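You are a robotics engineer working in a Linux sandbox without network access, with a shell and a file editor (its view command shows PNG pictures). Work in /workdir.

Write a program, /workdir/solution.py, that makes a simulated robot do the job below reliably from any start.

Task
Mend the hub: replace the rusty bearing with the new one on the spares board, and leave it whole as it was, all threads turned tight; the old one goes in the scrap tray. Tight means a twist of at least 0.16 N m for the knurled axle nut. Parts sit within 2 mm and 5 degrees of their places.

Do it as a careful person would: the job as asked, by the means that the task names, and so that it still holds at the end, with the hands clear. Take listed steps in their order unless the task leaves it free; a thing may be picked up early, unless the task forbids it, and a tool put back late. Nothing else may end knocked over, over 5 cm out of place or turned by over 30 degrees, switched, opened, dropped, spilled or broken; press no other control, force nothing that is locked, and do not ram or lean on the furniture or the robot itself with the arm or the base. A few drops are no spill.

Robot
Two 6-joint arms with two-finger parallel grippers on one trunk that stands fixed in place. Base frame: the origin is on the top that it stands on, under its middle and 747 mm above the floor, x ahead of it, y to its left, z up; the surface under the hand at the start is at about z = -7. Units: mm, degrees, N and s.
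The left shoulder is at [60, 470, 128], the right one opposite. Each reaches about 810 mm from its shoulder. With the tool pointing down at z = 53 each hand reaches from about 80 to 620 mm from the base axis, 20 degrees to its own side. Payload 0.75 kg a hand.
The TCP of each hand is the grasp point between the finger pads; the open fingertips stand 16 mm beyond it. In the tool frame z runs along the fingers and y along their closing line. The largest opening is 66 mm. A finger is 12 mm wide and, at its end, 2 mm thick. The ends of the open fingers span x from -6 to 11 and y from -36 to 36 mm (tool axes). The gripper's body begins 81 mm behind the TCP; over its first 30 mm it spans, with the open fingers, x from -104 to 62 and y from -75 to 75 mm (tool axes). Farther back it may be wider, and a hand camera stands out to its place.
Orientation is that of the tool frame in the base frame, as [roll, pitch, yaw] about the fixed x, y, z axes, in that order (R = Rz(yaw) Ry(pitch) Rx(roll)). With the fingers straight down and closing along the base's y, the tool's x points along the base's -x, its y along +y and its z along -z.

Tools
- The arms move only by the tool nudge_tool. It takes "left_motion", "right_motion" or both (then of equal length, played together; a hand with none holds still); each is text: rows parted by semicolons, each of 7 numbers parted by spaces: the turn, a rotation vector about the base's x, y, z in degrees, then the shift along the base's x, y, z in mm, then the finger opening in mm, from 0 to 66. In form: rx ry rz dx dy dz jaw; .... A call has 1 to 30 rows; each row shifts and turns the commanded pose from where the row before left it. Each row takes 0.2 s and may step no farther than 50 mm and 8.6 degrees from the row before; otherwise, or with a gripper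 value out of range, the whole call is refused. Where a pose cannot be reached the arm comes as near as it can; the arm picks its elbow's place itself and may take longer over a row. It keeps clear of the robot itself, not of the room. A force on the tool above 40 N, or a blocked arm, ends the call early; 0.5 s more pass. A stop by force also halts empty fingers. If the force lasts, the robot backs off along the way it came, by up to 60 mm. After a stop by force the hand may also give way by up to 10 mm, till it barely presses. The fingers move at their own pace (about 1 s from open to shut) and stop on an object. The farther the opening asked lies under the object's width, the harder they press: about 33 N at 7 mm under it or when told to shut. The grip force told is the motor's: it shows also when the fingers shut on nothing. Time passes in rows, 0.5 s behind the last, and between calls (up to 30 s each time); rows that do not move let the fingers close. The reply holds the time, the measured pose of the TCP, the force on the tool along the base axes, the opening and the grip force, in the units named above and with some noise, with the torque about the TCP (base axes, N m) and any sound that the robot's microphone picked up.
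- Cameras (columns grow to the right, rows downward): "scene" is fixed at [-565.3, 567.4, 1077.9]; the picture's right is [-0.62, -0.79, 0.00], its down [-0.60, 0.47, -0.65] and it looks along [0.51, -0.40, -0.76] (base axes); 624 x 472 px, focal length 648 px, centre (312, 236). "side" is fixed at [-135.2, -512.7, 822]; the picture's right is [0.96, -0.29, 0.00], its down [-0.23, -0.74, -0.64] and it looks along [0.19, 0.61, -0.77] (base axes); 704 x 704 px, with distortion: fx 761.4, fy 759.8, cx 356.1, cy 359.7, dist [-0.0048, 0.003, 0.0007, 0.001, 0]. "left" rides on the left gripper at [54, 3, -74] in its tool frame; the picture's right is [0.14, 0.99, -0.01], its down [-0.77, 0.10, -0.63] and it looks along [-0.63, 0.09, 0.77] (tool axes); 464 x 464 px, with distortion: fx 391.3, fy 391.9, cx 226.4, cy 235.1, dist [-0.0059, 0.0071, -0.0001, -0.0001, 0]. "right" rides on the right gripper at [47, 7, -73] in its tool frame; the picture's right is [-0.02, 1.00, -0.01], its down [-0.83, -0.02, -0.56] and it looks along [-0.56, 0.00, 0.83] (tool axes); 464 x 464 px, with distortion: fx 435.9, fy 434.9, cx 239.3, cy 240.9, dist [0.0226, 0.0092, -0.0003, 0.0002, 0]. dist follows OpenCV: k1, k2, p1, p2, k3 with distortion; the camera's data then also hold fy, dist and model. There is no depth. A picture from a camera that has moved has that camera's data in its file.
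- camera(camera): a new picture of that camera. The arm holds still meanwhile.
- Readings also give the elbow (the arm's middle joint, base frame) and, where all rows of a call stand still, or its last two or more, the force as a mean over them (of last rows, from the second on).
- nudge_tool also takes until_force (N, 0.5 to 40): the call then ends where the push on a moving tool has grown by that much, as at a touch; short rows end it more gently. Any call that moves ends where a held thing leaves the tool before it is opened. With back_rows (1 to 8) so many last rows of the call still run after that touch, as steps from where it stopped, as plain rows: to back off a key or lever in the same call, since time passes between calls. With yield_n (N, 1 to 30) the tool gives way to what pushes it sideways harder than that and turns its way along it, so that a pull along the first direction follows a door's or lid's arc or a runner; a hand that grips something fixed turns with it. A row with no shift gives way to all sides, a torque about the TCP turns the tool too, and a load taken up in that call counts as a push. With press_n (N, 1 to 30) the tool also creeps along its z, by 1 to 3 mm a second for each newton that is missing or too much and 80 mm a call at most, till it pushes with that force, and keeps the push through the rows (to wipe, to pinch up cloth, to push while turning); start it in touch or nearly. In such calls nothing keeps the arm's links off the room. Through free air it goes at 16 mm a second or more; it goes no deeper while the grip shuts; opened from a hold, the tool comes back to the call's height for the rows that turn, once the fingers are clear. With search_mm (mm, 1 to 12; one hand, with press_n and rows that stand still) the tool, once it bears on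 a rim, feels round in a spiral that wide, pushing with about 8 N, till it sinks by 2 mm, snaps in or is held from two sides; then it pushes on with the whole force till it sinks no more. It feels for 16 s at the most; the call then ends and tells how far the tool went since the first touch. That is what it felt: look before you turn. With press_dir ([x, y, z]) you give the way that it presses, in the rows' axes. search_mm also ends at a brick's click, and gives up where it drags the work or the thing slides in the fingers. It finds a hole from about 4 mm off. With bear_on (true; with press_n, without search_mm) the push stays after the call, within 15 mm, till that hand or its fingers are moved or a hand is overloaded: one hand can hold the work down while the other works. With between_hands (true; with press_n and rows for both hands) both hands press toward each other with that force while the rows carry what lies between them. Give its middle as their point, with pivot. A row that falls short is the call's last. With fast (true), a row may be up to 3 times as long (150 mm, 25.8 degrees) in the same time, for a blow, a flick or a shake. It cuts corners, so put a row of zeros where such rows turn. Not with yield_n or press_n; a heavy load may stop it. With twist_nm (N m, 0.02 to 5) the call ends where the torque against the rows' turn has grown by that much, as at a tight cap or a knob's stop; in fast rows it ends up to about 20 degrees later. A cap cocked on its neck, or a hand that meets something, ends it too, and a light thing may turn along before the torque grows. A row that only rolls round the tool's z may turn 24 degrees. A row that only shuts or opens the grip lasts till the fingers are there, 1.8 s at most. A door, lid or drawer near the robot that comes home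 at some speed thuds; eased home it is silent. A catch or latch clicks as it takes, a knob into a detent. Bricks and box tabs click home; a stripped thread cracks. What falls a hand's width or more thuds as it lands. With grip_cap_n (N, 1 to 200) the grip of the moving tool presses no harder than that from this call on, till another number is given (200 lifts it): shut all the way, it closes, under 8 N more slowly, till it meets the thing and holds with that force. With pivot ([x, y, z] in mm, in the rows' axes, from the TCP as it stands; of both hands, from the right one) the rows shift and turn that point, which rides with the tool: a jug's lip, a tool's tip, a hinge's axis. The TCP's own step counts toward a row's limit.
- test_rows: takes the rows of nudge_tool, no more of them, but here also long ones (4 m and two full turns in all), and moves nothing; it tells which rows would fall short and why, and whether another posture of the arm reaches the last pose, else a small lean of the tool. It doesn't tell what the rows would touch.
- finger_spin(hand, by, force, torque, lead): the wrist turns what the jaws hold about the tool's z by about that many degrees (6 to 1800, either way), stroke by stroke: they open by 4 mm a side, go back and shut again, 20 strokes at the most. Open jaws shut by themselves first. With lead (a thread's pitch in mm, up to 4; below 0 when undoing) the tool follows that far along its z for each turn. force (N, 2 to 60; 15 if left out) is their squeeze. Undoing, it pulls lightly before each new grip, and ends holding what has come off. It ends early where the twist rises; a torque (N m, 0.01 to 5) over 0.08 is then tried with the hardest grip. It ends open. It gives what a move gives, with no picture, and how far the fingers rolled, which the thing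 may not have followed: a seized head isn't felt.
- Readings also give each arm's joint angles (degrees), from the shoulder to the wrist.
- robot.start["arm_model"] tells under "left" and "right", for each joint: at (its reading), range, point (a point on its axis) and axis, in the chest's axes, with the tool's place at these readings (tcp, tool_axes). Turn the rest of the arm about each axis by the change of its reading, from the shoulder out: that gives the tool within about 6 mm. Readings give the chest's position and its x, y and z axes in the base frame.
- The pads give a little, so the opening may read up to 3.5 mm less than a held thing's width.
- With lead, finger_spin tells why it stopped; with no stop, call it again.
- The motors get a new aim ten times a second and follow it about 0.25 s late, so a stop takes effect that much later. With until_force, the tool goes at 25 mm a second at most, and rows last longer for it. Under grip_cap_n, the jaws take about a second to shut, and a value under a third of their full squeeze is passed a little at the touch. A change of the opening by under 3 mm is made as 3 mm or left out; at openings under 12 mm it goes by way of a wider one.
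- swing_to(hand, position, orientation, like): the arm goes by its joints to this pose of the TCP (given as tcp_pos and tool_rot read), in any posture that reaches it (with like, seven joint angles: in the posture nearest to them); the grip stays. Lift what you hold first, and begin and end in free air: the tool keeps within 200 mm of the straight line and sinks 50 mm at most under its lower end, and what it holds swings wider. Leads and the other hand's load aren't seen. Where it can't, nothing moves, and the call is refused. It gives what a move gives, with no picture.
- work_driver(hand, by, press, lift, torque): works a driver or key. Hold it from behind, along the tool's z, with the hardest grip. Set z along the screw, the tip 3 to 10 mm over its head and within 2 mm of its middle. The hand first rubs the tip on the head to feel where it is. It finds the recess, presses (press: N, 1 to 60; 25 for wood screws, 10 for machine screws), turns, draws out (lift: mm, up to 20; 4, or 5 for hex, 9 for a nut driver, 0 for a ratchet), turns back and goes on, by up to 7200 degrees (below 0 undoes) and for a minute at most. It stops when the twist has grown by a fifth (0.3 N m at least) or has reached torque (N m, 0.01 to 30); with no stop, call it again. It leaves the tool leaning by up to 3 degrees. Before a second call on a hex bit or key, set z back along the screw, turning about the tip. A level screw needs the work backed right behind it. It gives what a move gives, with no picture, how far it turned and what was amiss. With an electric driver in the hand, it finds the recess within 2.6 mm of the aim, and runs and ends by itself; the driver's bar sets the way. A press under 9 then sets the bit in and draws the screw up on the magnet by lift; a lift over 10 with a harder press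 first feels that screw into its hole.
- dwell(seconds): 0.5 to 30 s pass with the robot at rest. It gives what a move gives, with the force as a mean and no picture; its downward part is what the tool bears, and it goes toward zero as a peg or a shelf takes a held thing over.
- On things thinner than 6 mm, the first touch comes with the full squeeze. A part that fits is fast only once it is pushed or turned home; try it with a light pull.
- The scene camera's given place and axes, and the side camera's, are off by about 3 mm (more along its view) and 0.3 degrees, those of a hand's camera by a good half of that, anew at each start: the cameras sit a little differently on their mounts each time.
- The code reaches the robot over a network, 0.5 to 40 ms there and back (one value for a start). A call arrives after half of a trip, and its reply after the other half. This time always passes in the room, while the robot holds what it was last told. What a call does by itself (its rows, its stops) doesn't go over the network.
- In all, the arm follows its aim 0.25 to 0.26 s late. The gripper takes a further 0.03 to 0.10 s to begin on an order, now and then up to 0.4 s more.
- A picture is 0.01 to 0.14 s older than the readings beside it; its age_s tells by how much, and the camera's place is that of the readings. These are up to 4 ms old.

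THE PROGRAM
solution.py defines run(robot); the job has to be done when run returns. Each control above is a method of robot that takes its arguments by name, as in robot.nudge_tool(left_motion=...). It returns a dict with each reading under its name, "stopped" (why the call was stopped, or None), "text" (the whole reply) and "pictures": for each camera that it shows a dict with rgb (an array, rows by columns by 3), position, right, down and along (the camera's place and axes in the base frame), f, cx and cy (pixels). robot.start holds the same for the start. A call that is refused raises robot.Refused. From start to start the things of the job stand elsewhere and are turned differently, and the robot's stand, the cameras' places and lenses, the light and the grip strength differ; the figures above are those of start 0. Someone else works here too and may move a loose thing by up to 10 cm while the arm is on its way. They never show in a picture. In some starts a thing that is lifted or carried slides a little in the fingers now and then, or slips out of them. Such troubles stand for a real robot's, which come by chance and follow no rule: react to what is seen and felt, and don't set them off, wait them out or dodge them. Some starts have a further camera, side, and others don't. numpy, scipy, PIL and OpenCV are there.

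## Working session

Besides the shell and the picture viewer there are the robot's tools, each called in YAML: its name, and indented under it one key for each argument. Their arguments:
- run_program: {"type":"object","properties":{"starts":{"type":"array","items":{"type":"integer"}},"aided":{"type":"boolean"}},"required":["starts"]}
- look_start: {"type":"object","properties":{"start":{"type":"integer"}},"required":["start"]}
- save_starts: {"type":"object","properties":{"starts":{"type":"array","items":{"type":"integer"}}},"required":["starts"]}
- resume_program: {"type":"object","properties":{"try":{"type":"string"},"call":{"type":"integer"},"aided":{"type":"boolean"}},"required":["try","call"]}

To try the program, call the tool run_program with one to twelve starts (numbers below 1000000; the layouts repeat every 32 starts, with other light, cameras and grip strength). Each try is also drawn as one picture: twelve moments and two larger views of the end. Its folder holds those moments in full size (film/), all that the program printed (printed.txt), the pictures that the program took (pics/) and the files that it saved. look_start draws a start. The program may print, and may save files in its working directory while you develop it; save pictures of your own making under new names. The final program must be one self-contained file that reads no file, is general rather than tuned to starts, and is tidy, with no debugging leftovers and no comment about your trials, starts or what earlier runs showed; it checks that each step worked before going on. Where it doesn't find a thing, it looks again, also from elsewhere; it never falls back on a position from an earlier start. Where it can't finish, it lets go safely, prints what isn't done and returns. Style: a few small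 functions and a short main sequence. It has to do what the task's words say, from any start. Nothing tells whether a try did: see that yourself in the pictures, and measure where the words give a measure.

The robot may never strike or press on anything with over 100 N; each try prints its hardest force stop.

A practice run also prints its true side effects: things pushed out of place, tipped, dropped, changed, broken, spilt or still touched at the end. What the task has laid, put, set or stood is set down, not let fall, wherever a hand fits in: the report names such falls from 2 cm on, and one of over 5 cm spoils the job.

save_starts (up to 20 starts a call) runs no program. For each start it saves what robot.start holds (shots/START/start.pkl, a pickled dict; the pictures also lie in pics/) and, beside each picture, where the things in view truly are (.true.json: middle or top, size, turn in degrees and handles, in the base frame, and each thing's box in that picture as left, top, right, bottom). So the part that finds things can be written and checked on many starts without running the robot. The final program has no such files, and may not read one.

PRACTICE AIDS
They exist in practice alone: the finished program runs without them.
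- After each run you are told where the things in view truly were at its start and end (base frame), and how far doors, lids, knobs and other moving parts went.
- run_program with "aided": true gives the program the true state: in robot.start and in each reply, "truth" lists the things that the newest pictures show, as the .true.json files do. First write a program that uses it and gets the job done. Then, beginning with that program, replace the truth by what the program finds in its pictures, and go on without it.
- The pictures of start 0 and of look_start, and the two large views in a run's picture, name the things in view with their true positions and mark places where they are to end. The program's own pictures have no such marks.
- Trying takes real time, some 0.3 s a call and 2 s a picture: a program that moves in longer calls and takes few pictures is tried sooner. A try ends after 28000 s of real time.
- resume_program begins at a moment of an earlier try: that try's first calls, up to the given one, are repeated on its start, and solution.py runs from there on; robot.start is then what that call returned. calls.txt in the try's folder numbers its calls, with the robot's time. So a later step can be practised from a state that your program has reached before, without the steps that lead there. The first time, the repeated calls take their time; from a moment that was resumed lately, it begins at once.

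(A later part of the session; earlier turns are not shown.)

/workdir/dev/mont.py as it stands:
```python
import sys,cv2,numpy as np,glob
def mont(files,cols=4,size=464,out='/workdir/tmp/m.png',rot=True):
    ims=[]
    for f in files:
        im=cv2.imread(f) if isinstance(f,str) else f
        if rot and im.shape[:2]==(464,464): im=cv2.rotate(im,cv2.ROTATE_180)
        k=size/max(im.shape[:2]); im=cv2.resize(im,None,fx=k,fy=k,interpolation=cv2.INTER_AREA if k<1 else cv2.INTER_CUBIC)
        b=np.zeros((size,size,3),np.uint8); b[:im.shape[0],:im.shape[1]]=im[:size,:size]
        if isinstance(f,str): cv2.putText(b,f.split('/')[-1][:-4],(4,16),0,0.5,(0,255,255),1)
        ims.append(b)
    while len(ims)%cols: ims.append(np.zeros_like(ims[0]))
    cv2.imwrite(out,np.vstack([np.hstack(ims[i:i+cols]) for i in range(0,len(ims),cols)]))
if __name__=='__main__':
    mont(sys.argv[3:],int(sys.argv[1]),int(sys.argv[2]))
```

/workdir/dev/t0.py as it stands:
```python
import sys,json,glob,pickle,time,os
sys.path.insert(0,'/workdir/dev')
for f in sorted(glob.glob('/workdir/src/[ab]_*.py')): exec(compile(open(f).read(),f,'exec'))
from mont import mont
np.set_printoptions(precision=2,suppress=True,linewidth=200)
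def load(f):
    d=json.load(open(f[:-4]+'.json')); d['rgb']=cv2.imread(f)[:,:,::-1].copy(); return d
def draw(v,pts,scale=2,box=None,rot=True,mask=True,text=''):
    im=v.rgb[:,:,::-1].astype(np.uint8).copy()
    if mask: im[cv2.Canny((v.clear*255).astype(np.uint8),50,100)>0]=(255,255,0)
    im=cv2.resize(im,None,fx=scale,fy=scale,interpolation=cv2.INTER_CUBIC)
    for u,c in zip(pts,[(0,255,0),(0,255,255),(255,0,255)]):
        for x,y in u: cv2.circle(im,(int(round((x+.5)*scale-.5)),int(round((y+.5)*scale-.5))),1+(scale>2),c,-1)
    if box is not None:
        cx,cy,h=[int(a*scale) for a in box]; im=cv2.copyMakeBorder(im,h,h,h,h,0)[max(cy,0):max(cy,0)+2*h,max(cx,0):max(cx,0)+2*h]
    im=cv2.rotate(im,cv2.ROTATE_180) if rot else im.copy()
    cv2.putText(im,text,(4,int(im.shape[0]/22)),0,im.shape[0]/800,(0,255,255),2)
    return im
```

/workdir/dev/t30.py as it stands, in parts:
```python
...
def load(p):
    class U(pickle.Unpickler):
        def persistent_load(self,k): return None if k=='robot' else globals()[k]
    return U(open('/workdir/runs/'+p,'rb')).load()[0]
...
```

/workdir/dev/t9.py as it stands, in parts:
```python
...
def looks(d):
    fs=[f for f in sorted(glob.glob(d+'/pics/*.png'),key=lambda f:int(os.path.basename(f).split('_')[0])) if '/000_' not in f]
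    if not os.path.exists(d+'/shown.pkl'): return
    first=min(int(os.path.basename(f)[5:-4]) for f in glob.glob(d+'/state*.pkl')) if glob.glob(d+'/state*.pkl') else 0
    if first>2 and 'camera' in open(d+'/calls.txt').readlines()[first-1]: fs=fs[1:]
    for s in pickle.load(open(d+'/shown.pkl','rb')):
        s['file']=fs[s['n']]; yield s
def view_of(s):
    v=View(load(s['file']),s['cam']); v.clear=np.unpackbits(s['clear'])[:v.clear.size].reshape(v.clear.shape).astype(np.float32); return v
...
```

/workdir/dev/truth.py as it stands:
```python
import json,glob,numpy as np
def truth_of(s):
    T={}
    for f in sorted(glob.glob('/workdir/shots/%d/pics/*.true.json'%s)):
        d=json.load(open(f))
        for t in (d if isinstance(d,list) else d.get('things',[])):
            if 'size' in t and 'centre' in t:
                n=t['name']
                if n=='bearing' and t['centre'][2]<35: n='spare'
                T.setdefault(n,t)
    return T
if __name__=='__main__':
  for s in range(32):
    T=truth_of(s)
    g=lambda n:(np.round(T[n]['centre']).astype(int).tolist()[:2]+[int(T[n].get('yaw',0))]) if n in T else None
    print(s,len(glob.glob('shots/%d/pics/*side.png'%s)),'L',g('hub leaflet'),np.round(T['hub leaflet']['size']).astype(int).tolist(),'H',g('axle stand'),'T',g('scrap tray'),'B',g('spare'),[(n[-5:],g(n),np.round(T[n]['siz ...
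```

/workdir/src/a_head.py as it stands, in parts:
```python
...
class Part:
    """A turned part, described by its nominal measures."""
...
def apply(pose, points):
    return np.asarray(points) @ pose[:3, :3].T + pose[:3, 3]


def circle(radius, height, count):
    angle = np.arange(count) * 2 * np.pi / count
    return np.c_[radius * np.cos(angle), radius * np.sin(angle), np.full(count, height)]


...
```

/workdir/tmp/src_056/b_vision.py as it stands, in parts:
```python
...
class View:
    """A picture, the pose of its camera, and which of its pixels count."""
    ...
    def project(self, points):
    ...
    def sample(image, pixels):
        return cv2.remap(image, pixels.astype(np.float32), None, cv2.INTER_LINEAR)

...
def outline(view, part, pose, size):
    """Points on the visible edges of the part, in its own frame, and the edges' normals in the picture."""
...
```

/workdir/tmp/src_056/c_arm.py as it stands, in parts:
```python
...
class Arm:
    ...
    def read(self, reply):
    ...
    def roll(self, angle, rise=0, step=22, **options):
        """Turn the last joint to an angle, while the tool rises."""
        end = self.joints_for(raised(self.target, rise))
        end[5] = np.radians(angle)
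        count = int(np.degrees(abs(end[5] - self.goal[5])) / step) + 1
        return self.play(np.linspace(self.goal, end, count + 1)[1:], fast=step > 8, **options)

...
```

```bash
cd /workdir; cat src/d_bench.py src/y_debug.py; cat dev/t9.py dev/ov.py dev/t33.py; ls runs | tail -40
```

```text
# ---------------------------------------------------------------- the bench and ways across it

CELL = 4
CELLS = np.stack(np.meshgrid(np.arange(-700, 700, CELL), np.arange(-700, 700, CELL), [0], indexing='ij'), -1)[:, :, 0]
LEAFLET_DEPTH, LEAFLET_WIDTH, LEAFLET_HEIGHT, LEAFLET_LEAN = 193, 420, 265, 0.5
PLINTH_MIDDLE, PLINTH_HALF = np.array([-60, 0, -128]), (160, 105, 93)      # of an arm, from its shoulder
TRUNK = np.array([(0, 0, 25, 58), (0, 0, 75, 40)] + [(22 - 0.3 * z, 0, z, 29) for z in range(110, 700, 20)])


def outside(points, middle, half_sizes):
    """How far points lie outside a box."""
    return norm(np.maximum(abs(points - middle) - half_sizes, 0), axis=1)


def distances(place):
    return norm((CELLS - place)[..., :2], axis=2)


def plan(view, image, height=0):
    """What an image of the view holds over each cell of the table, at a height."""
    return view.sample(image, view.project(CELLS + [0, 0, height]))


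def find_leaflet(views):
    """The pose of the leaflet's lower edge, where a white face toward the robot stands out against the table."""
    contrasts, places = [view.colour('white') - view.colour('bare') for view in views], CELLS[::2, ::2]
    layers = {z: sum(plan(*each, z) for each in zip(views, contrasts))[::2, ::2] for z in (-40, -15, -4, 4, 30, 80)}
    best = -np.inf, None
    for yaw in range(0, 360, 4):
        turned = upright([0, 0, 0], yaw)
        score = np.where((abs(places) < [480, 300, 1]).all(2) & (places @ turned[:3, 0] > 0), 0, -np.inf)
        for z, y in product(layers, range(-252, 253, 12)):
            spot = apply(turned, [LEAFLET_LEAN * z, y, 0])[:2] / (2 * CELL)
            weight = -1 if z < 0 else 1 if abs(y) < LEAFLET_WIDTH / 2 else -3
            score += weight * np.roll(layers[z], -spot.round().astype(int), (0, 1))
        if score.max() > best[0]:
            best = score.max(), upright(places.reshape(-1, 3)[score.argmax()], yaw)
    return best[1]


class Bench:
    """What is known of the table, the hub on it and the parts that are off the hub."""

    def __init__(self, robot):
        self.robot, self.arms = robot, [Arm(robot, 'left'), Arm(robot, 'right')]
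        self.worker, self.helper = self.arms
        self.hub, self.size = None, 1.
        self.stack, self.loose = [SPACER, SHELL, BEARING, CAP, NUT], {}
        self.bare, self.leaflet = np.zeros(CELLS.shape[:2], bool), None

    def on_axle(self, height):
        """The place on the hub's axis at a nominal height."""
        return self.hub + [0, 0, height * self.size]

    def other(self, arm):
        return self.arms[arm is self.arms[0]]

    def nearest(self, place):
        return min(self.arms, key=lambda arm: norm(arm.shoulder - place))

    def holder(self, part):
        return next((arm for arm in self.arms if arm.load is part), None)

    def overview(self):
        """Fresh pictures of the fixed cameras; they are also entered in the map of bare table."""
        pictures = [self.robot.camera(camera=name)['pictures'][name]
                    for name in self.robot.start['pictures'] if name not in ('left', 'right')]
        views = [View(picture, raised(camera_pose(picture), 4)) for picture in pictures]
        for view in views:
            self.bare |= ndimage.binary_opening(plan(view, view.colour('bare')) > 0.9, iterations=2)
        return views

    def obstacles(self, arm, spare=(), at_once=False):
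        """Spheres round the trunk, the other arm, the hub and the loose parts, except those to spare."""
        other = self.other(arm)
        balls = [TRUNK] + [[(*each.shoulder, 82)] for each in self.arms]
        joints = other.joints if other.busy or at_once else other.joints_for(other.home)
        balls.append(other.spheres(joints, other.width))
        if self.hub is not None and AXLE not in spare:
            balls.append([(*self.hub[:2], z * self.size, r) for z, r in ((-45, 85), (60, 32), (105, 32), (140, 20))])
        for part, pose in self.loose.items():
            if part not in spare:
                sunk = part.radius ** 2 / 28
                balls.append([(*apply(pose, [0, 0, part.height * self.size - sunk]), np.hypot(part.radius, sunk) + 3)])
        return np.vstack(balls)

    def clearance(self, arm, path, obstacles, jaw, floor=-np.inf):
        """The least room in mm that the arm and its load have along a list of joint goals."""
        room = []
        for joints in path:
            balls = arm.spheres(joints, jaw)
            room += [3 * np.degrees(np.minimum(joints - LIMITS[0], LIMITS[1] - joints).min()),
                     abs(arm.shoulder[1]) + 108 - (abs(balls[:, 1]) + balls[:, 3]).max(),
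                     (balls[:13, 2] - balls[:13, 3]).min() - 10, norm(balls[7, :2] - arm.shoulder[:2]) - 110]
            if arm.load:
                lowest = apply(arm.pose_at(joints) @ arm.hold, [0, 0, arm.load.radius / 2])
                balls = np.vstack([balls, [*lowest, arm.load.radius + 2]])
            room += [(outside(balls[:, :3], each.shoulder + PLINTH_MIDDLE, PLINTH_HALF) - balls[:, 3]).min()
                     for each in self.arms]
            apart = norm(balls[:, None, :3] - obstacles[:, :3], axis=2) - balls[:, 3:] - obstacles[:, 3]
            x, y, z = apply(inv(self.leaflet), balls[:, :3]).T
            off_leaflet = np.max([0.9 * (LEAFLET_LEAN * z - x) - 8, x - LEAFLET_DEPTH, abs(y) - LEAFLET_WIDTH / 2 - 20,
                                  z - LEAFLET_HEIGHT - 5], axis=0) - balls[:, 3]
            room += [apart.min(), off_leaflet.min(), (balls[:, 2] - balls[:, 3]).min() - floor]
        return min(room)

    def roomiest(self, arm, poses, spare=(), jaw=66, rise=50, least=0):
        """Of tool poses in order of liking, the first with ample room there and above, else the roomiest."""
        obstacles, best = self.obstacles(arm, spare), (None, least)
        for pose in poses:
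            path = [arm.joints_for(each) for each in (pose, raised(pose, rise), withdrawn(pose, rise))]
            if any(abs(each[4]) < STRAIGHT or any(norm(each - bar) < 0.25 for bar in arm.barred) for each in path):
                continue
            room = self.clearance(arm, path, obstacles, jaw)
            if room > best[1]:
                best = pose, room + 3
            if room > 15:
                break
        return best[0]

    def fits(self, arm, poses, *details):
        return self.roomiest(arm, poses, *details) is not None

    def posture(self, arm, poses, *details):
        pose = self.roomiest(arm, poses, *details)
        if pose is None:
            raise NoRoom(f'the {arm.hand} arm has no room or reach')
        return pose

    def travel(self, arm, pose):
        """Take the arm to a pose by the shortest way that is clear; an idle other arm makes room first."""
        if pose is not arm.home and not self.other(arm).busy:
            self.rest(self.other(arm))
        obstacles, best = self.obstacles(arm, at_once=True), (None, -np.inf)
        ends = [self.clearance(arm, [end], obstacles, arm.jaw, 10) for end in (arm.goal, arm.joints_for(pose))]
        for detour in sorted(product(HOPS, HOPS, (0, 70, 160)), key=sum):
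            path = arm.route(pose, *detour)
            room = self.clearance(arm, path[2 * int(ends[0] < 0):], obstacles, arm.jaw, 10)
            if room > best[1] + 2:
                best = path, room
            if room > np.clip(min(ends) - 2, 5, 20):
                break
        note('   travel', arm.hand, pose[:3, 3], np.degrees(arm.joints_for(pose)).round(), 'room', round(best[1]), 'ends', round(min(ends)), len(best[0]), level=1 if best[1] < 0 else 2)  #D
        if best[1] < min(-8, ends[0]):
            raise NoRoom(f'the {arm.hand} arm finds no clear way')
        arm.trim = np.zeros(6)
        arm.follow(best[0])

    def rest(self, arm):
        """Put the arm aside, if it is not there yet; the other one goes first if it is in the way."""
        if norm(gap(arm.home, arm.pose)[:3]) > 40:
            with suppress(NoRoom):
                return self.travel(arm, arm.home)
            for each in (self.other(arm), arm):
                if not each.busy:
                    self.travel(each, each.home)


import pickle, sys, time, traceback  #D
np.set_printoptions(precision=2, suppress=True, linewidth=400)  #D
_files = {1: open('dbg.txt', 'w'), 2: open('all.txt', 'w')}; TRUTH = {}; STATE = dict(t=0, n=0, p=0, shown=[])  #D
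def note(*a, level=1):  #D
    for k in range(level, 3): print('%d/%.0f' % (STATE['n'], STATE['t']), *a, file=_files[k], flush=True)  #D
def heard(arm, reply):  #D
    odd = [l for l in reply['text'].split('\n') if not l.startswith(('left_', 'right_', 'chest', 'time_s')) and 'joints allow' not in l and 'stops so far' not in l]  #D
    if odd: note('  !', arm.hand, odd, arm.pose[:3, 3], reply[arm.hand + '_force'])  #D
def truth(*names):  #D
    return [(t['name'][:7], *[round(v) for v in t['centre']], t['tilt']) for t in TRUTH.get('now', []) if 'tilt' in t and any(n in t['name'] for n in names)]  #D
def shown(view, part, pose, size, tag, **more):  #D
    score = match(view, part, pose, size)[0]  #D
    STATE['shown'].append(dict(n=view.lens['n'], cam=view.pose, clear=np.packbits(view.clear > 0), part=vars(part).copy(), pose=pose, size=size, tag=tag, score=score, truth=TRUTH.get('now'), **more))  #D
    pickle.dump(STATE['shown'], open('shown.pkl', 'wb'))  #D
    note('  see', tag, part.name, pose[:3, 3], np.degrees(pose[:2, 2]).round(1), round(float(score), 2), *['%s %s' % (k, np.round(v, 2)) for k, v in more.items() if k[-1] != '_'], 'p%d' % view.lens['n'], level=2)  #D
class Spy:  #D
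    def __init__(self, robot):  #D
        self._r, self.start, self.Refused = robot, robot.start, robot.Refused; TRUTH['now'] = robot.start.get('truth', [])  #D
    def __getattr__(self, name):  #D
        def call(**k):  #D
            o = getattr(self._r, name)(**k); STATE['n'] += 1; STATE['t'] = o.get('time_s', STATE['t'])  #D
            if 'truth' in o: TRUTH['now'] = o['truth']  #D
            for p in o.get('pictures', {}).values(): p['n'] = STATE['p']; STATE['p'] += 1  #D
            return o  #D
        return call  #D
RESUME = None  #D
def keep(bench, steps):  #D
    names = {id(v): k for k, v in globals().items() if isinstance(v, (Part, type, type(keep))) and k not in ('Rotation',)}  #D
    class P(pickle.Pickler):  #D
        def persistent_id(self, o): return 'robot' if o is bench.robot else names.get(id(o))  #D
    with open('state%d.pkl' % STATE['n'], 'wb') as f: P(f).dump((bench, steps, STATE['n'], list(bench.robot.start['pictures'])))  #D
def restore(robot):  #D
    class U(pickle.Unpickler):  #D
        def persistent_load(self, k): return robot if k == 'robot' else globals()[k]  #D
    import io, zlib  #D
    bench, steps, STATE['n'], cams = U(io.BytesIO(zlib.decompress(min(RESUME, key=lambda r: abs(r[0] - robot.start['time_s']))[1]))).load(); robot.start = dict(pictures=cams)  #D
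    if 'experiment' in globals(): steps = experiment(bench, steps)  #D
    return bench, steps  #D
exec(open('/workdir/dev/t0.py').read())
def looks(d):
    fs=[f for f in sorted(glob.glob(d+'/pics/*.png'),key=lambda f:int(os.path.basename(f).split('_')[0])) if '/000_' not in f]
    if not os.path.exists(d+'/shown.pkl'): return
    first=min(int(os.path.basename(f)[5:-4]) for f in glob.glob(d+'/state*.pkl')) if glob.glob(d+'/state*.pkl') else 0
    if first>2 and 'camera' in open(d+'/calls.txt').readlines()[first-1]: fs=fs[1:]
    for s in pickle.load(open(d+'/shown.pkl','rb')):
        s['file']=fs[s['n']]; yield s
def view_of(s):
    v=View(load(s['file']),s['cam']); v.clear=np.unpackbits(s['clear'])[:v.clear.size].reshape(v.clear.shape).astype(np.float32); return v
if __name__=='__main__':
  for d in sorted(glob.glob('runs/025*')):
    for hand in ('left','right'):
        H=[];B=[]
        for s in looks(d):
            if hand not in s['file']: continue
            v=view_of(s); p=circle(26,57,40); eye=apply(inv(s['pose']),v.pose[:3,3]); p=p[p[:,:2]@eye[:2]>0]
            u=v.project(apply(s['pose'],p*s['size']))[None]; ok=v.sample(v.clear,u)[0]>.9
            H.append(np.array([v.sample(h,u)[0][ok] for h in v.hues]).T); B.append([np.median(h[v.clear>0]) for h in v.hues])
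        H=np.vstack(H); print(d[9:],hand,np.percentile(H,[10,50,90],axis=0).T.ravel(),np.percentile(H[:,1]/H[:,0],[10,50]),np.median(B,0))
# usage: ov.py RUNGLOB filter-expr [cols size]
__name__='x'; exec(open('/workdir/dev/t9.py').read())
ims=[]; full=os.environ.get('FULL')
for d in sorted(glob.glob('/workdir/runs/'+sys.argv[1])):
    for s in looks(d):
        if not eval(sys.argv[2],dict(s,name=s['part']['name'],np=np)): continue
        v=view_of(s); part=Part(**s['part']); pts,_=outline(v,part,s['pose'],s['size']); u=v.project(apply(s['pose'],pts))
        c=np.clip((u.min(0)+u.max(0))/2,0,463); h=min(232,max((u.max(0)-u.min(0)).max()*.62,40))
        if full: c,h=(232,232),232
        ims.append(draw(v,[u],max(1,int(300/h)),(*c,h),text='%s p%d %s %.2f'%(d.split('start')[1],s['n'],s['tag'],s['score'])))
print(len(ims)); mont(ims[:int(os.environ.get('N',36))],int(sys.argv[3]) if len(sys.argv)>3 else 5,int(sys.argv[4]) if len(sys.argv)>4 else 280,rot=False)
__name__='x'; exec(open('/workdir/dev/t9.py').read())
_load=load; _looks=looks; 
exec(open('/workdir/dev/sim.py').read())
import sys
pat,expr=sys.argv[1],sys.argv[2]
for d in sorted(sum((glob.glob('/workdir/runs/'+p) for p in pat.split(',')),[])):
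    sts=sorted(glob.glob(d+'/state*.pkl'),key=lambda f:int(os.path.basename(f)[5:-4]))
    if not sts: continue
    b=None
    for s in _looks(d):
        if s['tag']!='loose' or 'guess_' not in s: continue
        name=s['part']['name']; reach=s['reach_']
        if not eval(expr): continue
        if b is None: b=state(sts[-1])
        part=next((p for p in (CAP,NUT,SPACER) if p.name==name),None) or Part(**s['part'])
        v=view_of(s); b.size=s['size']; t=time.time()
        sc,p=likeliest_pose(b,v,part,s['guess_'],reach)
        ch=norm(gap(p,s['pose'])[:3])>1.5 or p[:3,2]@s['pose'][:3,2]<0.997
        if ch or os.environ.get('ALL'): print(d[14:],'p%d'%s['n'],name,int(reach),'guess',np.degrees(s['guess_'][:2,2]),'old',s['pose'][:3,3],np.degrees(s['pose'][:2,2]),s['scores'][2],'new',p[:3,3],np.degrees(p[:2,2]),round(sc,2),'%.1fs'%(time.time()-t),'*'*int(ch))
055_start101
055_start103
055_start105
055_start109
055_start113
055_start114
055_start118
055_start119
055_start121
055_start123
056_start113
056_start118
056_start123
057_start145
057_start155
057_start177
057_start187
058_start145
059_start145
060_start192
060_start193
060_start194
060_start195
060_start196
060_start197
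060_start198
060_start199
060_start200
060_start201
060_start202
060_start203
061_start197
061_start206
061_start208
061_start213
061_start216
061_start217
061_start220
061_start221
061_start223
```

```bash
cd /workdir; cat > dev/t40.py <<'EOF'
__name__='x'; exec(open('/workdir/dev/t9.py').read())
import sys
for d in sorted(sum((glob.glob('/workdir/runs/'+p) for p in sys.argv[1].split(',')),[])):
    L=[s for s in looks(d) if s['tag']=='hub']
    out=[]
    for i,s in enumerate(L):
        part=Part(**s['part']); top=apply(s['pose'],[0,0,part.height*s['size']])
        clear=np.unpackbits(s['clear'])[:464*464].reshape(464,464)
        v=View(load(s['file']),s['cam'])
        u=v.project(apply(s['pose'],circle(5.85,part.height-2,16)*s['size']))
        dist=ndimage.distance_transform_edt(clear)-ndimage.distance_transform_edt(1-clear)
        s['m']=v.sample(dist.astype(np.float32),u[None]).min(); s['top']=top; s['u']=u.mean(0)
        s['loaded']=s['u'][1]<130
    for i,s in enumerate(L):
        if s['loaded']:
            nx=next((t for t in L[i+1:] if not t['loaded']),None)
            if nx is None: continue
            out.append('%s p%d m%.0f (%.0f,%.0f) d%.1f s%.2f'%(s['part']['name'][:4],s['n'],s['m'],*s['u'],norm((s['top']-nx['top'])[:2]),s['score']))
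    print(d[14:],' | '.join(out))
EOF
python3 dev/t40.py '060*,061*,057*'
```

```text
057_start145 hub  p24 m79 (219,112) d0.6 s0.61 | hub  p30 m86 (225,107) d0.2 s0.68 | hub  p37 m93 (220,112) d0.8 s0.58
057_start155 hub  p24 m74 (222,97) d0.3 s0.54 | hub  p25 m75 (221,124) d0.7 s0.62 | hub  p26 m75 (222,124) d0.7 s0.61 | hub  p27 m78 (219,124) d0.5 s0.62 | hub  p28 m78 (221,124) d0.3 s0.58 | hub  p29 m76 (221,126) d0.2 s0.60 | hub  p30 m78 (222,116) d0.5 s0.58 | hub  p31 m79 (217,113) d0.2 s0.58 | hub  p34 m63 (220,85) d0.1 s0.58 | hub  p41 m65 (224,86) d0.4 s0.48 | hub  p61 m9 (360,90) d0.7 s0.59 | hub  p68 m18 (365,87) d0.6 s0.54 | hub  p74 m10 (356,92) d0.1 s0.55 | hub  p77 m75 (221,98) d0.3 s0.51 | hub  p78 m79 (219,114) d0.3 s0.54 | hub  p79 m77 (222,116) d0.4 s0.56 | hub  p80 m75 (223,124) d0.3 s0.53 | hub  p81 m79 (219,123) d0.3 s0.54 | hub  p82 m79 (219,130) d0.2 s0.54 | hub  p83 m78 (218,128) d0.2 s0.54
057_start177 hub  p54 m65 (350,84) d1.0 s0.72 | hub  p61 m69 (352,88) d0.3 s0.64 | hub  p67 m68 (336,87) d1.6 s0.64
057_start187 hub  p24 m66 (243,116) d0.7 s0.60 | hub  p31 m59 (243,129) d0.5 s0.61 | hub  p34 m87 (245,105) d0.1 s0.61 | hub  p41 m86 (245,104) d0.2 s0.63 | hub  p45 m86 (243,104) d0.8 s0.56 | hub  p53 m9 (343,119) d0.6 s0.66 | hub  p60 m24 (350,112) d0.6 s0.62 | hub  p66 m18 (343,112) d0.6 s0.61 | hub  p69 m68 (240,120) d0.4 s0.59 | hub  p70 m60 (241,128) d0.2 s0.59
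060_start192 hub  p24 m91 (259,122) d0.0 s0.52 | hub  p31 m88 (253,111) d0.3 s0.54 | hub  p36 m91 (263,114) d0.4 s0.57 | axle p40 m93 (261,117) d0.1 s0.71 | axle p52 m61 (104,84) d0.6 s0.62 | axle p58 m61 (131,80) d0.3 s0.74 | axle p64 m25 (43,81) d0.7 s0.70 | hub  p71 m54 (97,77) d0.8 s0.42 | hub  p77 m61 (110,85) d3.3 s0.46 | hub  p80 m89 (258,125) d0.5 s0.53
060_start193 hub  p50 m69 (352,90) d0.6 s0.69 | hub  p57 m73 (352,93) d0.5 s0.66 | hub  p63 m72 (341,92) d1.0 s0.63
060_start194 hub  p24 m76 (267,98) d0.2 s0.56 | hub  p27 m74 (270,127) d0.7 s0.58 | hub  p28 m71 (269,128) d0.6 s0.57 | hub  p29 m71 (269,127) d0.7 s0.59 | hub  p30 m71 (268,123) d0.9 s0.58 | hub  p33 m68 (267,88) d0.3 s0.58 | hub  p38 m73 (269,94) d0.5 s0.60 | axle p42 m77 (272,98) d0.3 s0.66 | axle p54 m32 (100,95) d0.5 s0.65 | axle p60 m32 (133,96) d0.5 s0.71 | axle p66 m31 (46,97) d1.1 s0.65 | hub  p73 m39 (94,94) d0.3 s0.64 | hub  p79 m32 (113,94) d2.4 s0.57 | hub  p82 m78 (266,100) d0.3 s0.55 | hub  p83 m73 (270,126) d0.1 s0.58 | hub  p84 m71 (269,128) d0.4 s0.59
060_start195 axle p52 m35 (359,115) d0.3 s0.60 | axle p58 m46 (331,109) d0.2 s0.72 | axle p64 m38 (409,116) d0.4 s0.68 | hub  p71 m40 (357,114) d0.4 s0.58 | hub  p77 m36 (348,113) d0.5 s0.60
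060_start196 hub  p24 m77 (223,128) d0.4 s0.60 | hub  p32 m104 (227,126) d0.4 s0.65 | axle p56 m8 (349,116) d0.3 s0.64 | axle p62 m17 (321,116) d0.9 s0.73 | axle p68 m10 (399,119) d0.8 s0.68 | hub  p75 m15 (355,115) d0.3 s0.72 | hub  p81 m11 (342,116) d0.3 s0.69
060_start197 hub  p32 m107 (241,128) d0.6 s0.61 | axle p64 m17 (132,118) d1.4 s0.69 | axle p70 m5 (64,120) d2.6 s0.64 | hub  p77 m11 (101,120) d0.6 s0.51
060_start198 hub  p24 m77 (282,113) d0.1 s0.55 | hub  p28 m64 (276,130) d0.1 s0.57 | hub  p32 m85 (276,106) d0.2 s0.52 | hub  p39 m82 (282,103) d0.4 s0.59 | hub  p47 m21 (121,107) d0.3 s0.70 | hub  p54 m26 (119,109) d0.4 s0.70 | hub  p60 m19 (128,111) d0.3 s0.61 | hub  p63 m71 (276,113) d0.3 s0.59
060_start199 hub  p32 m103 (206,124) d0.2 s0.66 | axle p56 m48 (363,93) d0.7 s0.70 | axle p62 m64 (329,82) d0.6 s0.77 | axle p68 m25 (422,83) d1.4 s0.75 | hub  p75 m62 (372,85) d0.8 s0.67 | hub  p81 m56 (359,85) d0.4 s0.64
060_start200 hub  p24 m74 (271,129) d0.2 s0.59 | hub  p32 m95 (264,116) d0.4 s0.62 | hub  p37 m100 (267,121) d0.2 s0.64 | axle p41 m99 (266,121) d0.2 s0.67 | axle p57 m13 (116,105) d0.6 s0.64 | axle p63 m18 (144,106) d0.4 s0.70 | axle p69 m15 (71,107) d0.2 s0.64 | hub  p79 m17 (111,104) d0.5 s0.67 | hub  p85 m14 (125,106) d0.5 s0.61 | hub  p88 m76 (273,125) d0.1 s0.57
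060_start201 hub  p31 m91 (241,112) d0.5 s0.60 | hub  p36 m96 (241,117) d0.8 s0.65 | axle p44 m98 (244,119) d0.2 s0.67 | axle p66 m21 (120,115) d1.2 s0.62 | axle p72 m33 (149,109) d1.0 s0.69 | axle p78 m34 (72,110) d0.6 s0.67 | hub  p85 m38 (117,109) d1.0 s0.66 | hub  p91 m26 (136,109) d0.8 s0.63 | hub  p94 m82 (246,122) d0.2 s0.59
060_start202 hub  p32 m99 (220,122) d0.1 s0.46 | hub  p39 m98 (223,121) d0.4 s0.65 | hub  p50 m47 (373,89) d0.4 s0.70 | hub  p57 m55 (379,87) d0.8 s0.65 | hub  p63 m48 (368,89) d0.6 s0.62
060_start203 axle p55 m77 (100,97) d0.7 s0.63 | axle p61 m71 (130,98) d0.5 s0.65 | axle p67 m39 (54,102) d0.7 s0.63 | hub  p74 m74 (93,101) d0.5 s0.52 | hub  p80 m79 (112,102) d0.4 s0.52
061_start197 hub  p32 m105 (245,126) d0.4 s0.63 | axle p64 m3 (107,124) d1.7 s0.64 | axle p70 m18 (133,118) d2.0 s0.71 | axle p76 m11 (65,122) d2.6 s0.68 | hub  p83 m13 (107,119) d1.4 s0.69 | hub  p89 m12 (117,116) d1.2 s0.66
061_start206 hub  p24 m65 (248,88) d0.8 s0.48 | hub  p25 m75 (250,119) d1.2 s0.62 | hub  p26 m75 (249,115) d0.9 s0.62 | hub  p27 m72 (244,112) d1.1 s0.62 | hub  p28 m73 (245,113) d1.6 s0.61 | hub  p29 m76 (247,109) d1.4 s0.59 | hub  p30 m75 (246,107) d1.8 s0.60 | hub  p33 m62 (248,84) d0.4 s0.59 | hub  p38 m65 (246,87) d0.3 s0.65 | axle p42 m67 (249,89) d0.2 s0.66 | axle p57 m-5 (103,99) d0.8 s0.62 | axle p63 m-8 (135,105) d0.8 s0.66 | axle p71 m1 (51,102) d1.6 s0.61 | axle p73 m-2 (52,105) d1.2 s0.61 | hub  p80 m-7 (103,104) d1.0 s0.63 | hub  p86 m-8 (115,102) d0.9 s0.62 | hub  p89 m66 (245,89) d0.9 s0.47 | hub  p90 m75 (247,111) d1.0 s0.59 | hub  p91 m77 (249,111) d0.9 s0.58 | hub  p92 m74 (246,114) d0.9 s0.58 | hub  p93 m74 (247,115) d0.9 s0.59 | hub  p94 m77 (250,115) d1.0 s0.58 | hub  p95 m74 (250,123) d1.0 s0.59 | hub  p96 m71 (247,124) d1.0 s0.60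 | hub  p97 m72 (247,120) d1.0 s0.59
061_start208 hub  p32 m101 (202,123) d0.4 s0.56 | hub  p37 m105 (206,128) d0.2 s0.62 | axle p57 m66 (375,97) d0.5 s0.62 | axle p63 m72 (340,98) d0.4 s0.77 | axle p69 m15 (431,98) d1.1 s0.64 | hub  p76 m66 (375,96) d0.2 s0.62 | hub  p82 m71 (358,93) d0.1 s0.61
061_start213 axle p55 m75 (357,118) d1.0 s0.52 | axle p61 m82 (329,119) d0.6 s0.66 | axle p67 m43 (407,117) d0.6 s0.59 | hub  p74 m82 (362,119) d0.4 s0.63 | hub  p80 m80 (356,116) d0.4 s0.65
061_start216 axle p59 m57 (369,78) d0.3 s0.65 | axle p65 m66 (340,84) d0.5 s0.78 | axle p71 m15 (431,81) d0.3 s0.70 | hub  p78 m56 (377,77) d0.5 s0.64 | hub  p84 m56 (362,79) d0.2 s0.68
061_start217 hub  p24 m70 (210,92) d0.2 s0.48 | hub  p25 m72 (209,128) d0.4 s0.63 | hub  p26 m71 (211,127) d0.4 s0.63 | hub  p27 m72 (211,127) d0.5 s0.64 | hub  p28 m70 (211,126) d0.1 s0.64 | hub  p29 m71 (211,116) d0.4 s0.63 | hub  p30 m73 (208,121) d0.5 s0.64 | hub  p33 m58 (215,79) d0.1 s0.54 | hub  p38 m65 (219,87) d0.3 s0.60 | axle p42 m62 (214,84) d0.8 s0.67 | axle p57 m18 (365,88) d0.6 s0.60 | axle p63 m30 (329,84) d0.3 s0.70 | axle p69 m32 (416,84) d0.5 s0.65 | hub  p76 m36 (372,81) d0.6 s0.64 | hub  p82 m25 (353,83) d0.3 s0.61 | hub  p85 m74 (209,96) d0.4 s0.49 | hub  p86 m74 (208,113) d0.6 s0.58 | hub  p87 m72 (210,118) d0.2 s0.61 | hub  p88 m72 (212,122) d0.6 s0.60 | hub  p89 m73 (210,125) d0.1 s0.61 | hub  p90 m72 (208,129) d0.2 s0.61
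061_start220 hub  p24 m55 (220,80) d1.1 s0.16 | hub  p25 m75 (221,111) d1.0 s0.24 | hub  p26 m77 (220,111) d1.1 s0.30 | hub  p27 m76 (221,104) d1.1 s0.21 | hub  p28 m76 (222,102) d1.3 s0.23 | hub  p31 m44 (223,67) d0.3 s0.29 | hub  p36 m48 (223,72) d0.5 s0.29 | axle p40 m47 (220,71) d0.4 s0.60 | axle p70 m-31 (368,106) d0.4 s0.59 | axle p76 m-19 (335,98) d0.5 s0.73
061_start221 hub  p24 m72 (220,93) d1.7 s0.54 | hub  p25 m68 (220,125) d1.7 s0.58 | hub  p26 m69 (218,118) d1.7 s0.58 | hub  p27 m70 (219,116) d1.7 s0.53 | hub  p28 m68 (216,115) d1.6 s0.56 | hub  p31 m69 (214,89) d0.1 s0.59 | hub  p36 m75 (214,96) d0.8 s0.63 | hub  p40 m73 (216,94) d0.2 s0.58 | axle p44 m73 (219,94) d0.5 s0.62 | axle p79 m-23 (354,107) d4.3 s0.58 | axle p81 m-32 (356,117) d4.0 s0.66 | axle p83 m-24 (357,108) d4.1 s0.51 | axle p85 m-36 (358,120) d2.8 s0.57 | axle p91 m-22 (327,114) d0.1 s0.64 | axle p97 m-27 (402,114) d2.7 s0.53 | hub  p104 m-28 (363,115) d0.1 s0.71 | hub  p110 m-30 (346,116) d0.5 s0.67 | hub  p113 m69 (219,91) d2.0 s0.56 | hub  p114 m70 (219,118) d2.0 s0.61 | hub  p115 m70 (222,124) d1.7 s0.61 | hub  p116 m70 (222,122) d1.8 s0.60 | hub  p117 m71 (221,124) d1.8 s0.63 | hub  p118 m68 (223,125) d1.8 s0.60 | hub  p119 m66 (223,129) d1.6 s0.63
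061_start223 axle p55 m72 (108,92) d0.5 s0.74 | axle p61 m72 (136,90) d0.7 s0.76 | axle p67 m44 (59,93) d1.2 s0.72 | hub  p74 m73 (107,93) d0.5 s0.64 | hub  p80 m72 (115,92) d0.8 s0.64
```

```bash
cd /workdir; for d in runs/060* runs/061* runs/057*; do echo -n "$(basename $d): "; grep ' enter ' $d/dbg.txt | awk '{n=$3" "$4; c[n]++} END {for (k in c) printf "%s=%d  ", k, c[k]; print ""}'; done
```

```text
060_start192: hub shell=1  dust cap=1  new bearing=1  spacer tube=1  axle nut=1  
060_start193: dust cap=1  new bearing=1  axle nut=1  
060_start194: hub shell=1  dust cap=1  new bearing=1  spacer tube=1  axle nut=1  
060_start195: hub shell=1  dust cap=1  new bearing=1  spacer tube=1  axle nut=1  
060_start196: hub shell=1  dust cap=1  new bearing=1  spacer tube=1  axle nut=1  
060_start197: hub shell=1  dust cap=2  new bearing=2  spacer tube=1  
060_start198: dust cap=1  new bearing=1  axle nut=1  
060_start199: hub shell=4  dust cap=1  new bearing=1  spacer tube=1  axle nut=1  
060_start200: hub shell=1  dust cap=1  new bearing=1  spacer tube=1  axle nut=1  
060_start201: hub shell=7  dust cap=1  new bearing=1  spacer tube=1  axle nut=1  
060_start202: dust cap=1  new bearing=1  axle nut=1  
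060_start203: hub shell=1  dust cap=1  new bearing=1  spacer tube=1  axle nut=1  
061_start197: hub shell=4  dust cap=1  new bearing=2  spacer tube=1  axle nut=1  
061_start206: hub shell=9  dust cap=1  new bearing=1  spacer tube=1  axle nut=1  
061_start208: hub shell=1  dust cap=1  new bearing=1  spacer tube=1  axle nut=1  
061_start213: hub shell=1  dust cap=1  new bearing=1  spacer tube=2  axle nut=1  
061_start216: hub shell=2  dust cap=1  new bearing=1  spacer tube=2  axle nut=1  
061_start217: hub shell=1  dust cap=1  new bearing=1  spacer tube=1  axle nut=1  
061_start220: new bearing=1  spacer tube=1  
061_start221: hub shell=1  dust cap=1  new bearing=26  spacer tube=1  axle nut=1  
061_start223: hub shell=1  dust cap=1  new bearing=1  spacer tube=1  axle nut=1  
057_start145: 
057_start155: dust cap=1  new bearing=1  axle nut=1  
057_start177: dust cap=1  new bearing=1  axle nut=1  
057_start187: dust cap=1  new bearing=1  axle nut=1  
```

```bash
cd /workdir; cat > dev/ov2.py <<'EOF'
# usage: ov2.py RUN:n,n,... RUN:n ... [cols size]
__name__='x'; exec(open('/workdir/dev/t9.py').read())
ims=[]; full=os.environ.get('FULL','1')!='0'
args=[a for a in sys.argv[1:] if ':' in a]; rest=[int(a) for a in sys.argv[1:] if ':' not in a]
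for a in args:
    r,ns=a.split(':'); ns=[int(x) for x in ns.split(',')]; d=glob.glob('/workdir/runs/'+r)[0]
    for s in looks(d):
        if s['n'] not in ns: continue
        v=view_of(s); part=Part(**s['part']); pts,_=outline(v,part,s['pose'],s['size']); u=v.project(apply(s['pose'],pts))
        c=np.clip((u.min(0)+u.max(0))/2,0,463); h=min(232,max((u.max(0)-u.min(0)).max()*.62,40))
        if full: c,h=(232,232),232
        ims.append(draw(v,[u],max(1,int(300/h)),(*c,h),text='%s p%d %s %.2f'%(d.split('start')[1],s['n'],s['tag'],s['score'])))
print(len(ims)); mont(ims,*(rest or [4,400]),rot=False)
EOF
python3 dev/ov2.py 061_start221:79,97 061_start220:25,31,70 061_start206:71 061_start213:55 060_start192:77
```

```text
9
```

View /workdir/tmp/m.png

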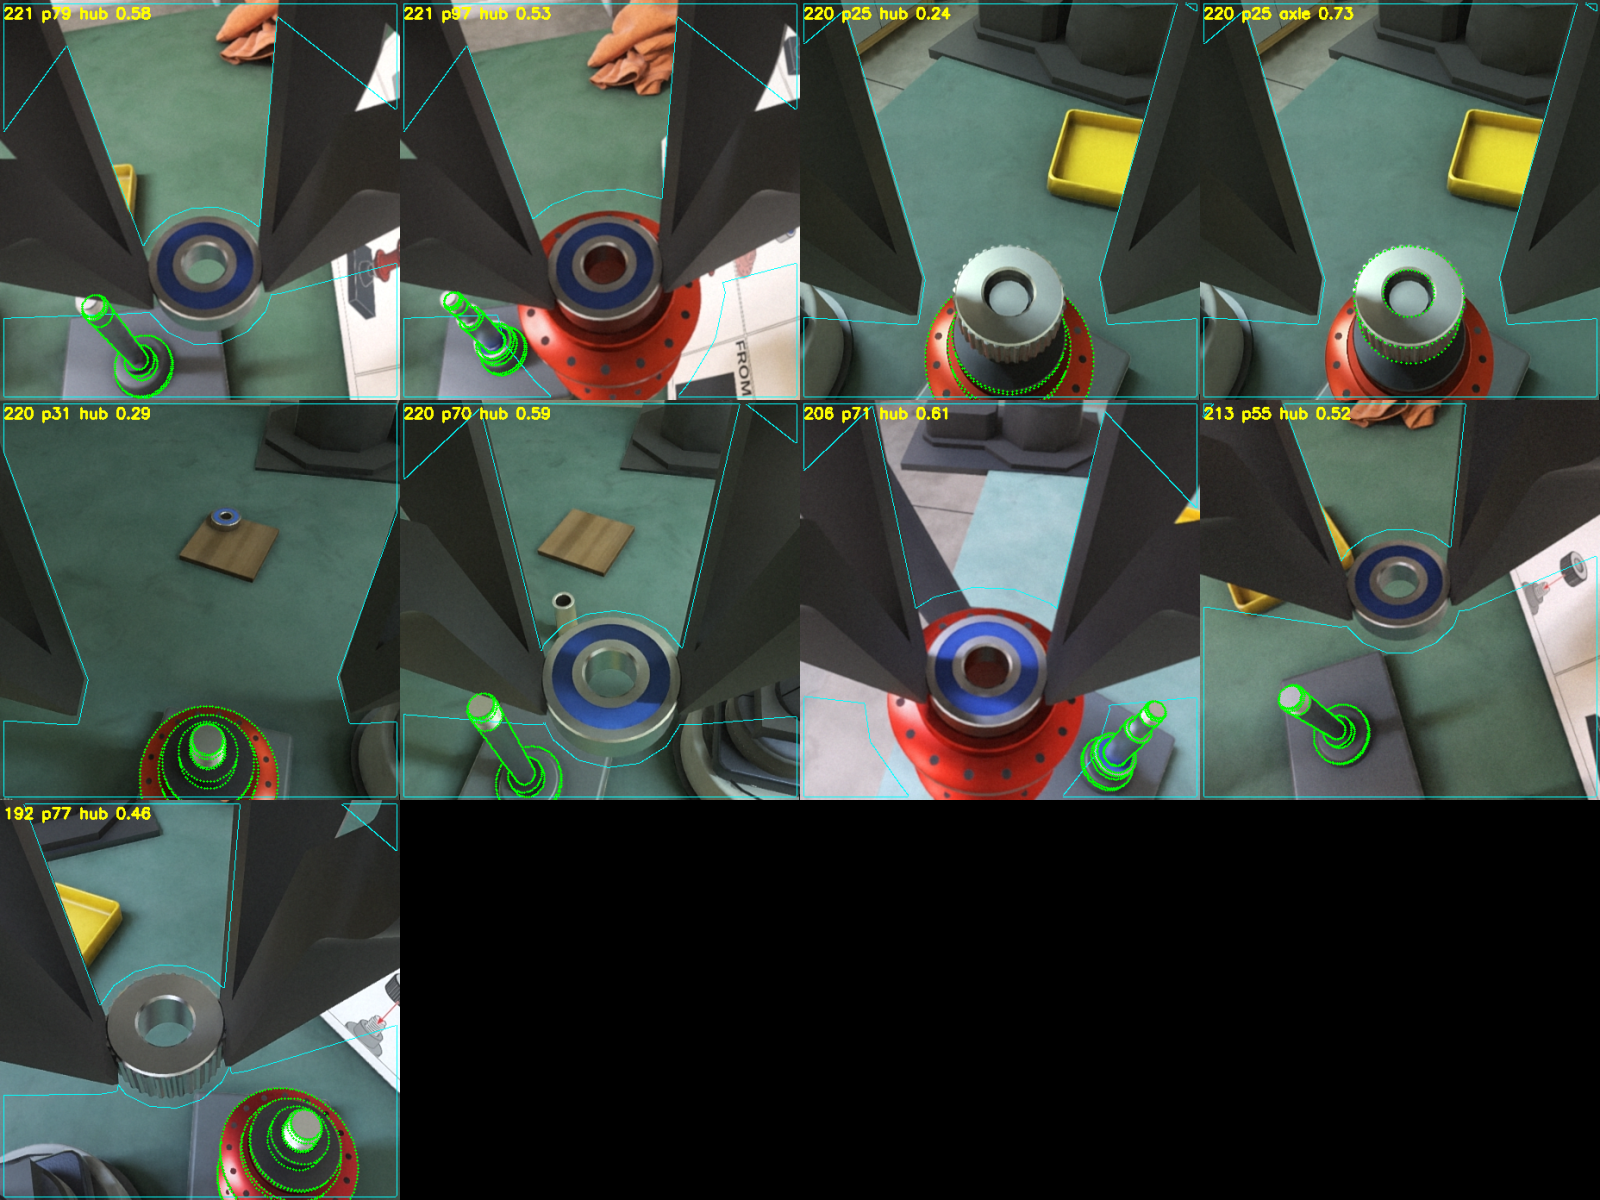

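```bash
cd /workdir; cat > dev/t41.py <<'EOF'
__name__='x'; exec(open('/workdir/dev/t9.py').read())
_load=load; _looks=looks
exec(open('/workdir/dev/sim.py').read())
rows=[]; seen=set(); ims=[]
NEW=np.array([(7, 0, 5), (-4, 0, 5), (7, 3, 5), (25, 3, -56), (-22, 5, -56), (25, 20, -56)])
for d in sorted(glob.glob('/workdir/runs/0[56]*')):
    k=d.split('start')[1]
    if k in seen: continue
    L=[s for s in _looks(d) if s['tag']=='hand' and 'tool_' in s]
    if not L: continue
    seen.add(k); s=L[0]; m=inv(s['tool_'])@s['cam']; p=inv(m)[:3,3]; pic=_load(s['file'])
    rows.append([int(k),*m[:3,3],p[0]/p[2],p[1]/p[2],pic['f'],np.degrees(np.arctan2(m[0,0],m[1,0]))])
    if k in ('220','221','206','213','192','197','203','199'):
        v=view_of(s); w=s['part']['width']*s['size']
        us=[]
        for side in (1,-1):
            h=cv2.convexHull(v.project(apply(s['tool_'],(NEW+[0,w/2,0])*[1,side,1])).astype(np.float32))[:,0]
            us.append(np.vstack([np.linspace(a,b,60) for a,b in zip(h,np.roll(h,1,0))]))
        ims.append(draw(v,[np.vstack(us)],1,(232,232,232),text=k))
rows=np.array(rows); print(len(rows)); print(np.percentile(rows[:,1:],[0,5,25,50,75,95,100],axis=0)); print(rows[np.argsort(rows[:,5])[:8]])
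mont(ims,4,400,rot=False)
EOF
python3 dev/t41.py
```

```text
49
[[ 41.1  -8.9 -89.9  -0.1  -0.2 374.2  -8.9]
 [ 43.6  -7.6 -89.7  -0.1  -0.2 387.2  -7.6]
 [ 46.   -1.6 -87.4  -0.   -0.1 403.8  -3.8]
 [ 48.4   1.  -85.8   0.   -0.1 424.8  -1.5]
 [ 50.5   4.3 -84.    0.   -0.1 447.1   0.9]
 [ 52.7   8.7 -81.5   0.1  -0.  476.4   6.2]
 [ 56.7   9.2 -80.9   0.1   0.  491.7   8.5]]
[[ 42.   43.3   8.7 -87.2  -0.1  -0.2 458.8  -0.3]
 [220.   42.7   1.  -82.9  -0.1  -0.2 434.8   0.8]
 [221.   45.9   0.2 -88.9  -0.   -0.2 414.1  -6.6]
 [206.   45.5  -0.4 -88.2   0.   -0.2 446.4   0.1]
 [187.   49.4   4.  -89.7  -0.   -0.2 381.2   4.9]
 [ 44.   49.7   3.2 -86.2   0.1  -0.2 415.5  -1.5]
 [194.   47.3   0.6 -89.9   0.1  -0.2 446.4  -7.3]
 [155.   44.1   2.4 -81.7  -0.   -0.2 440.3   0.1]]
```

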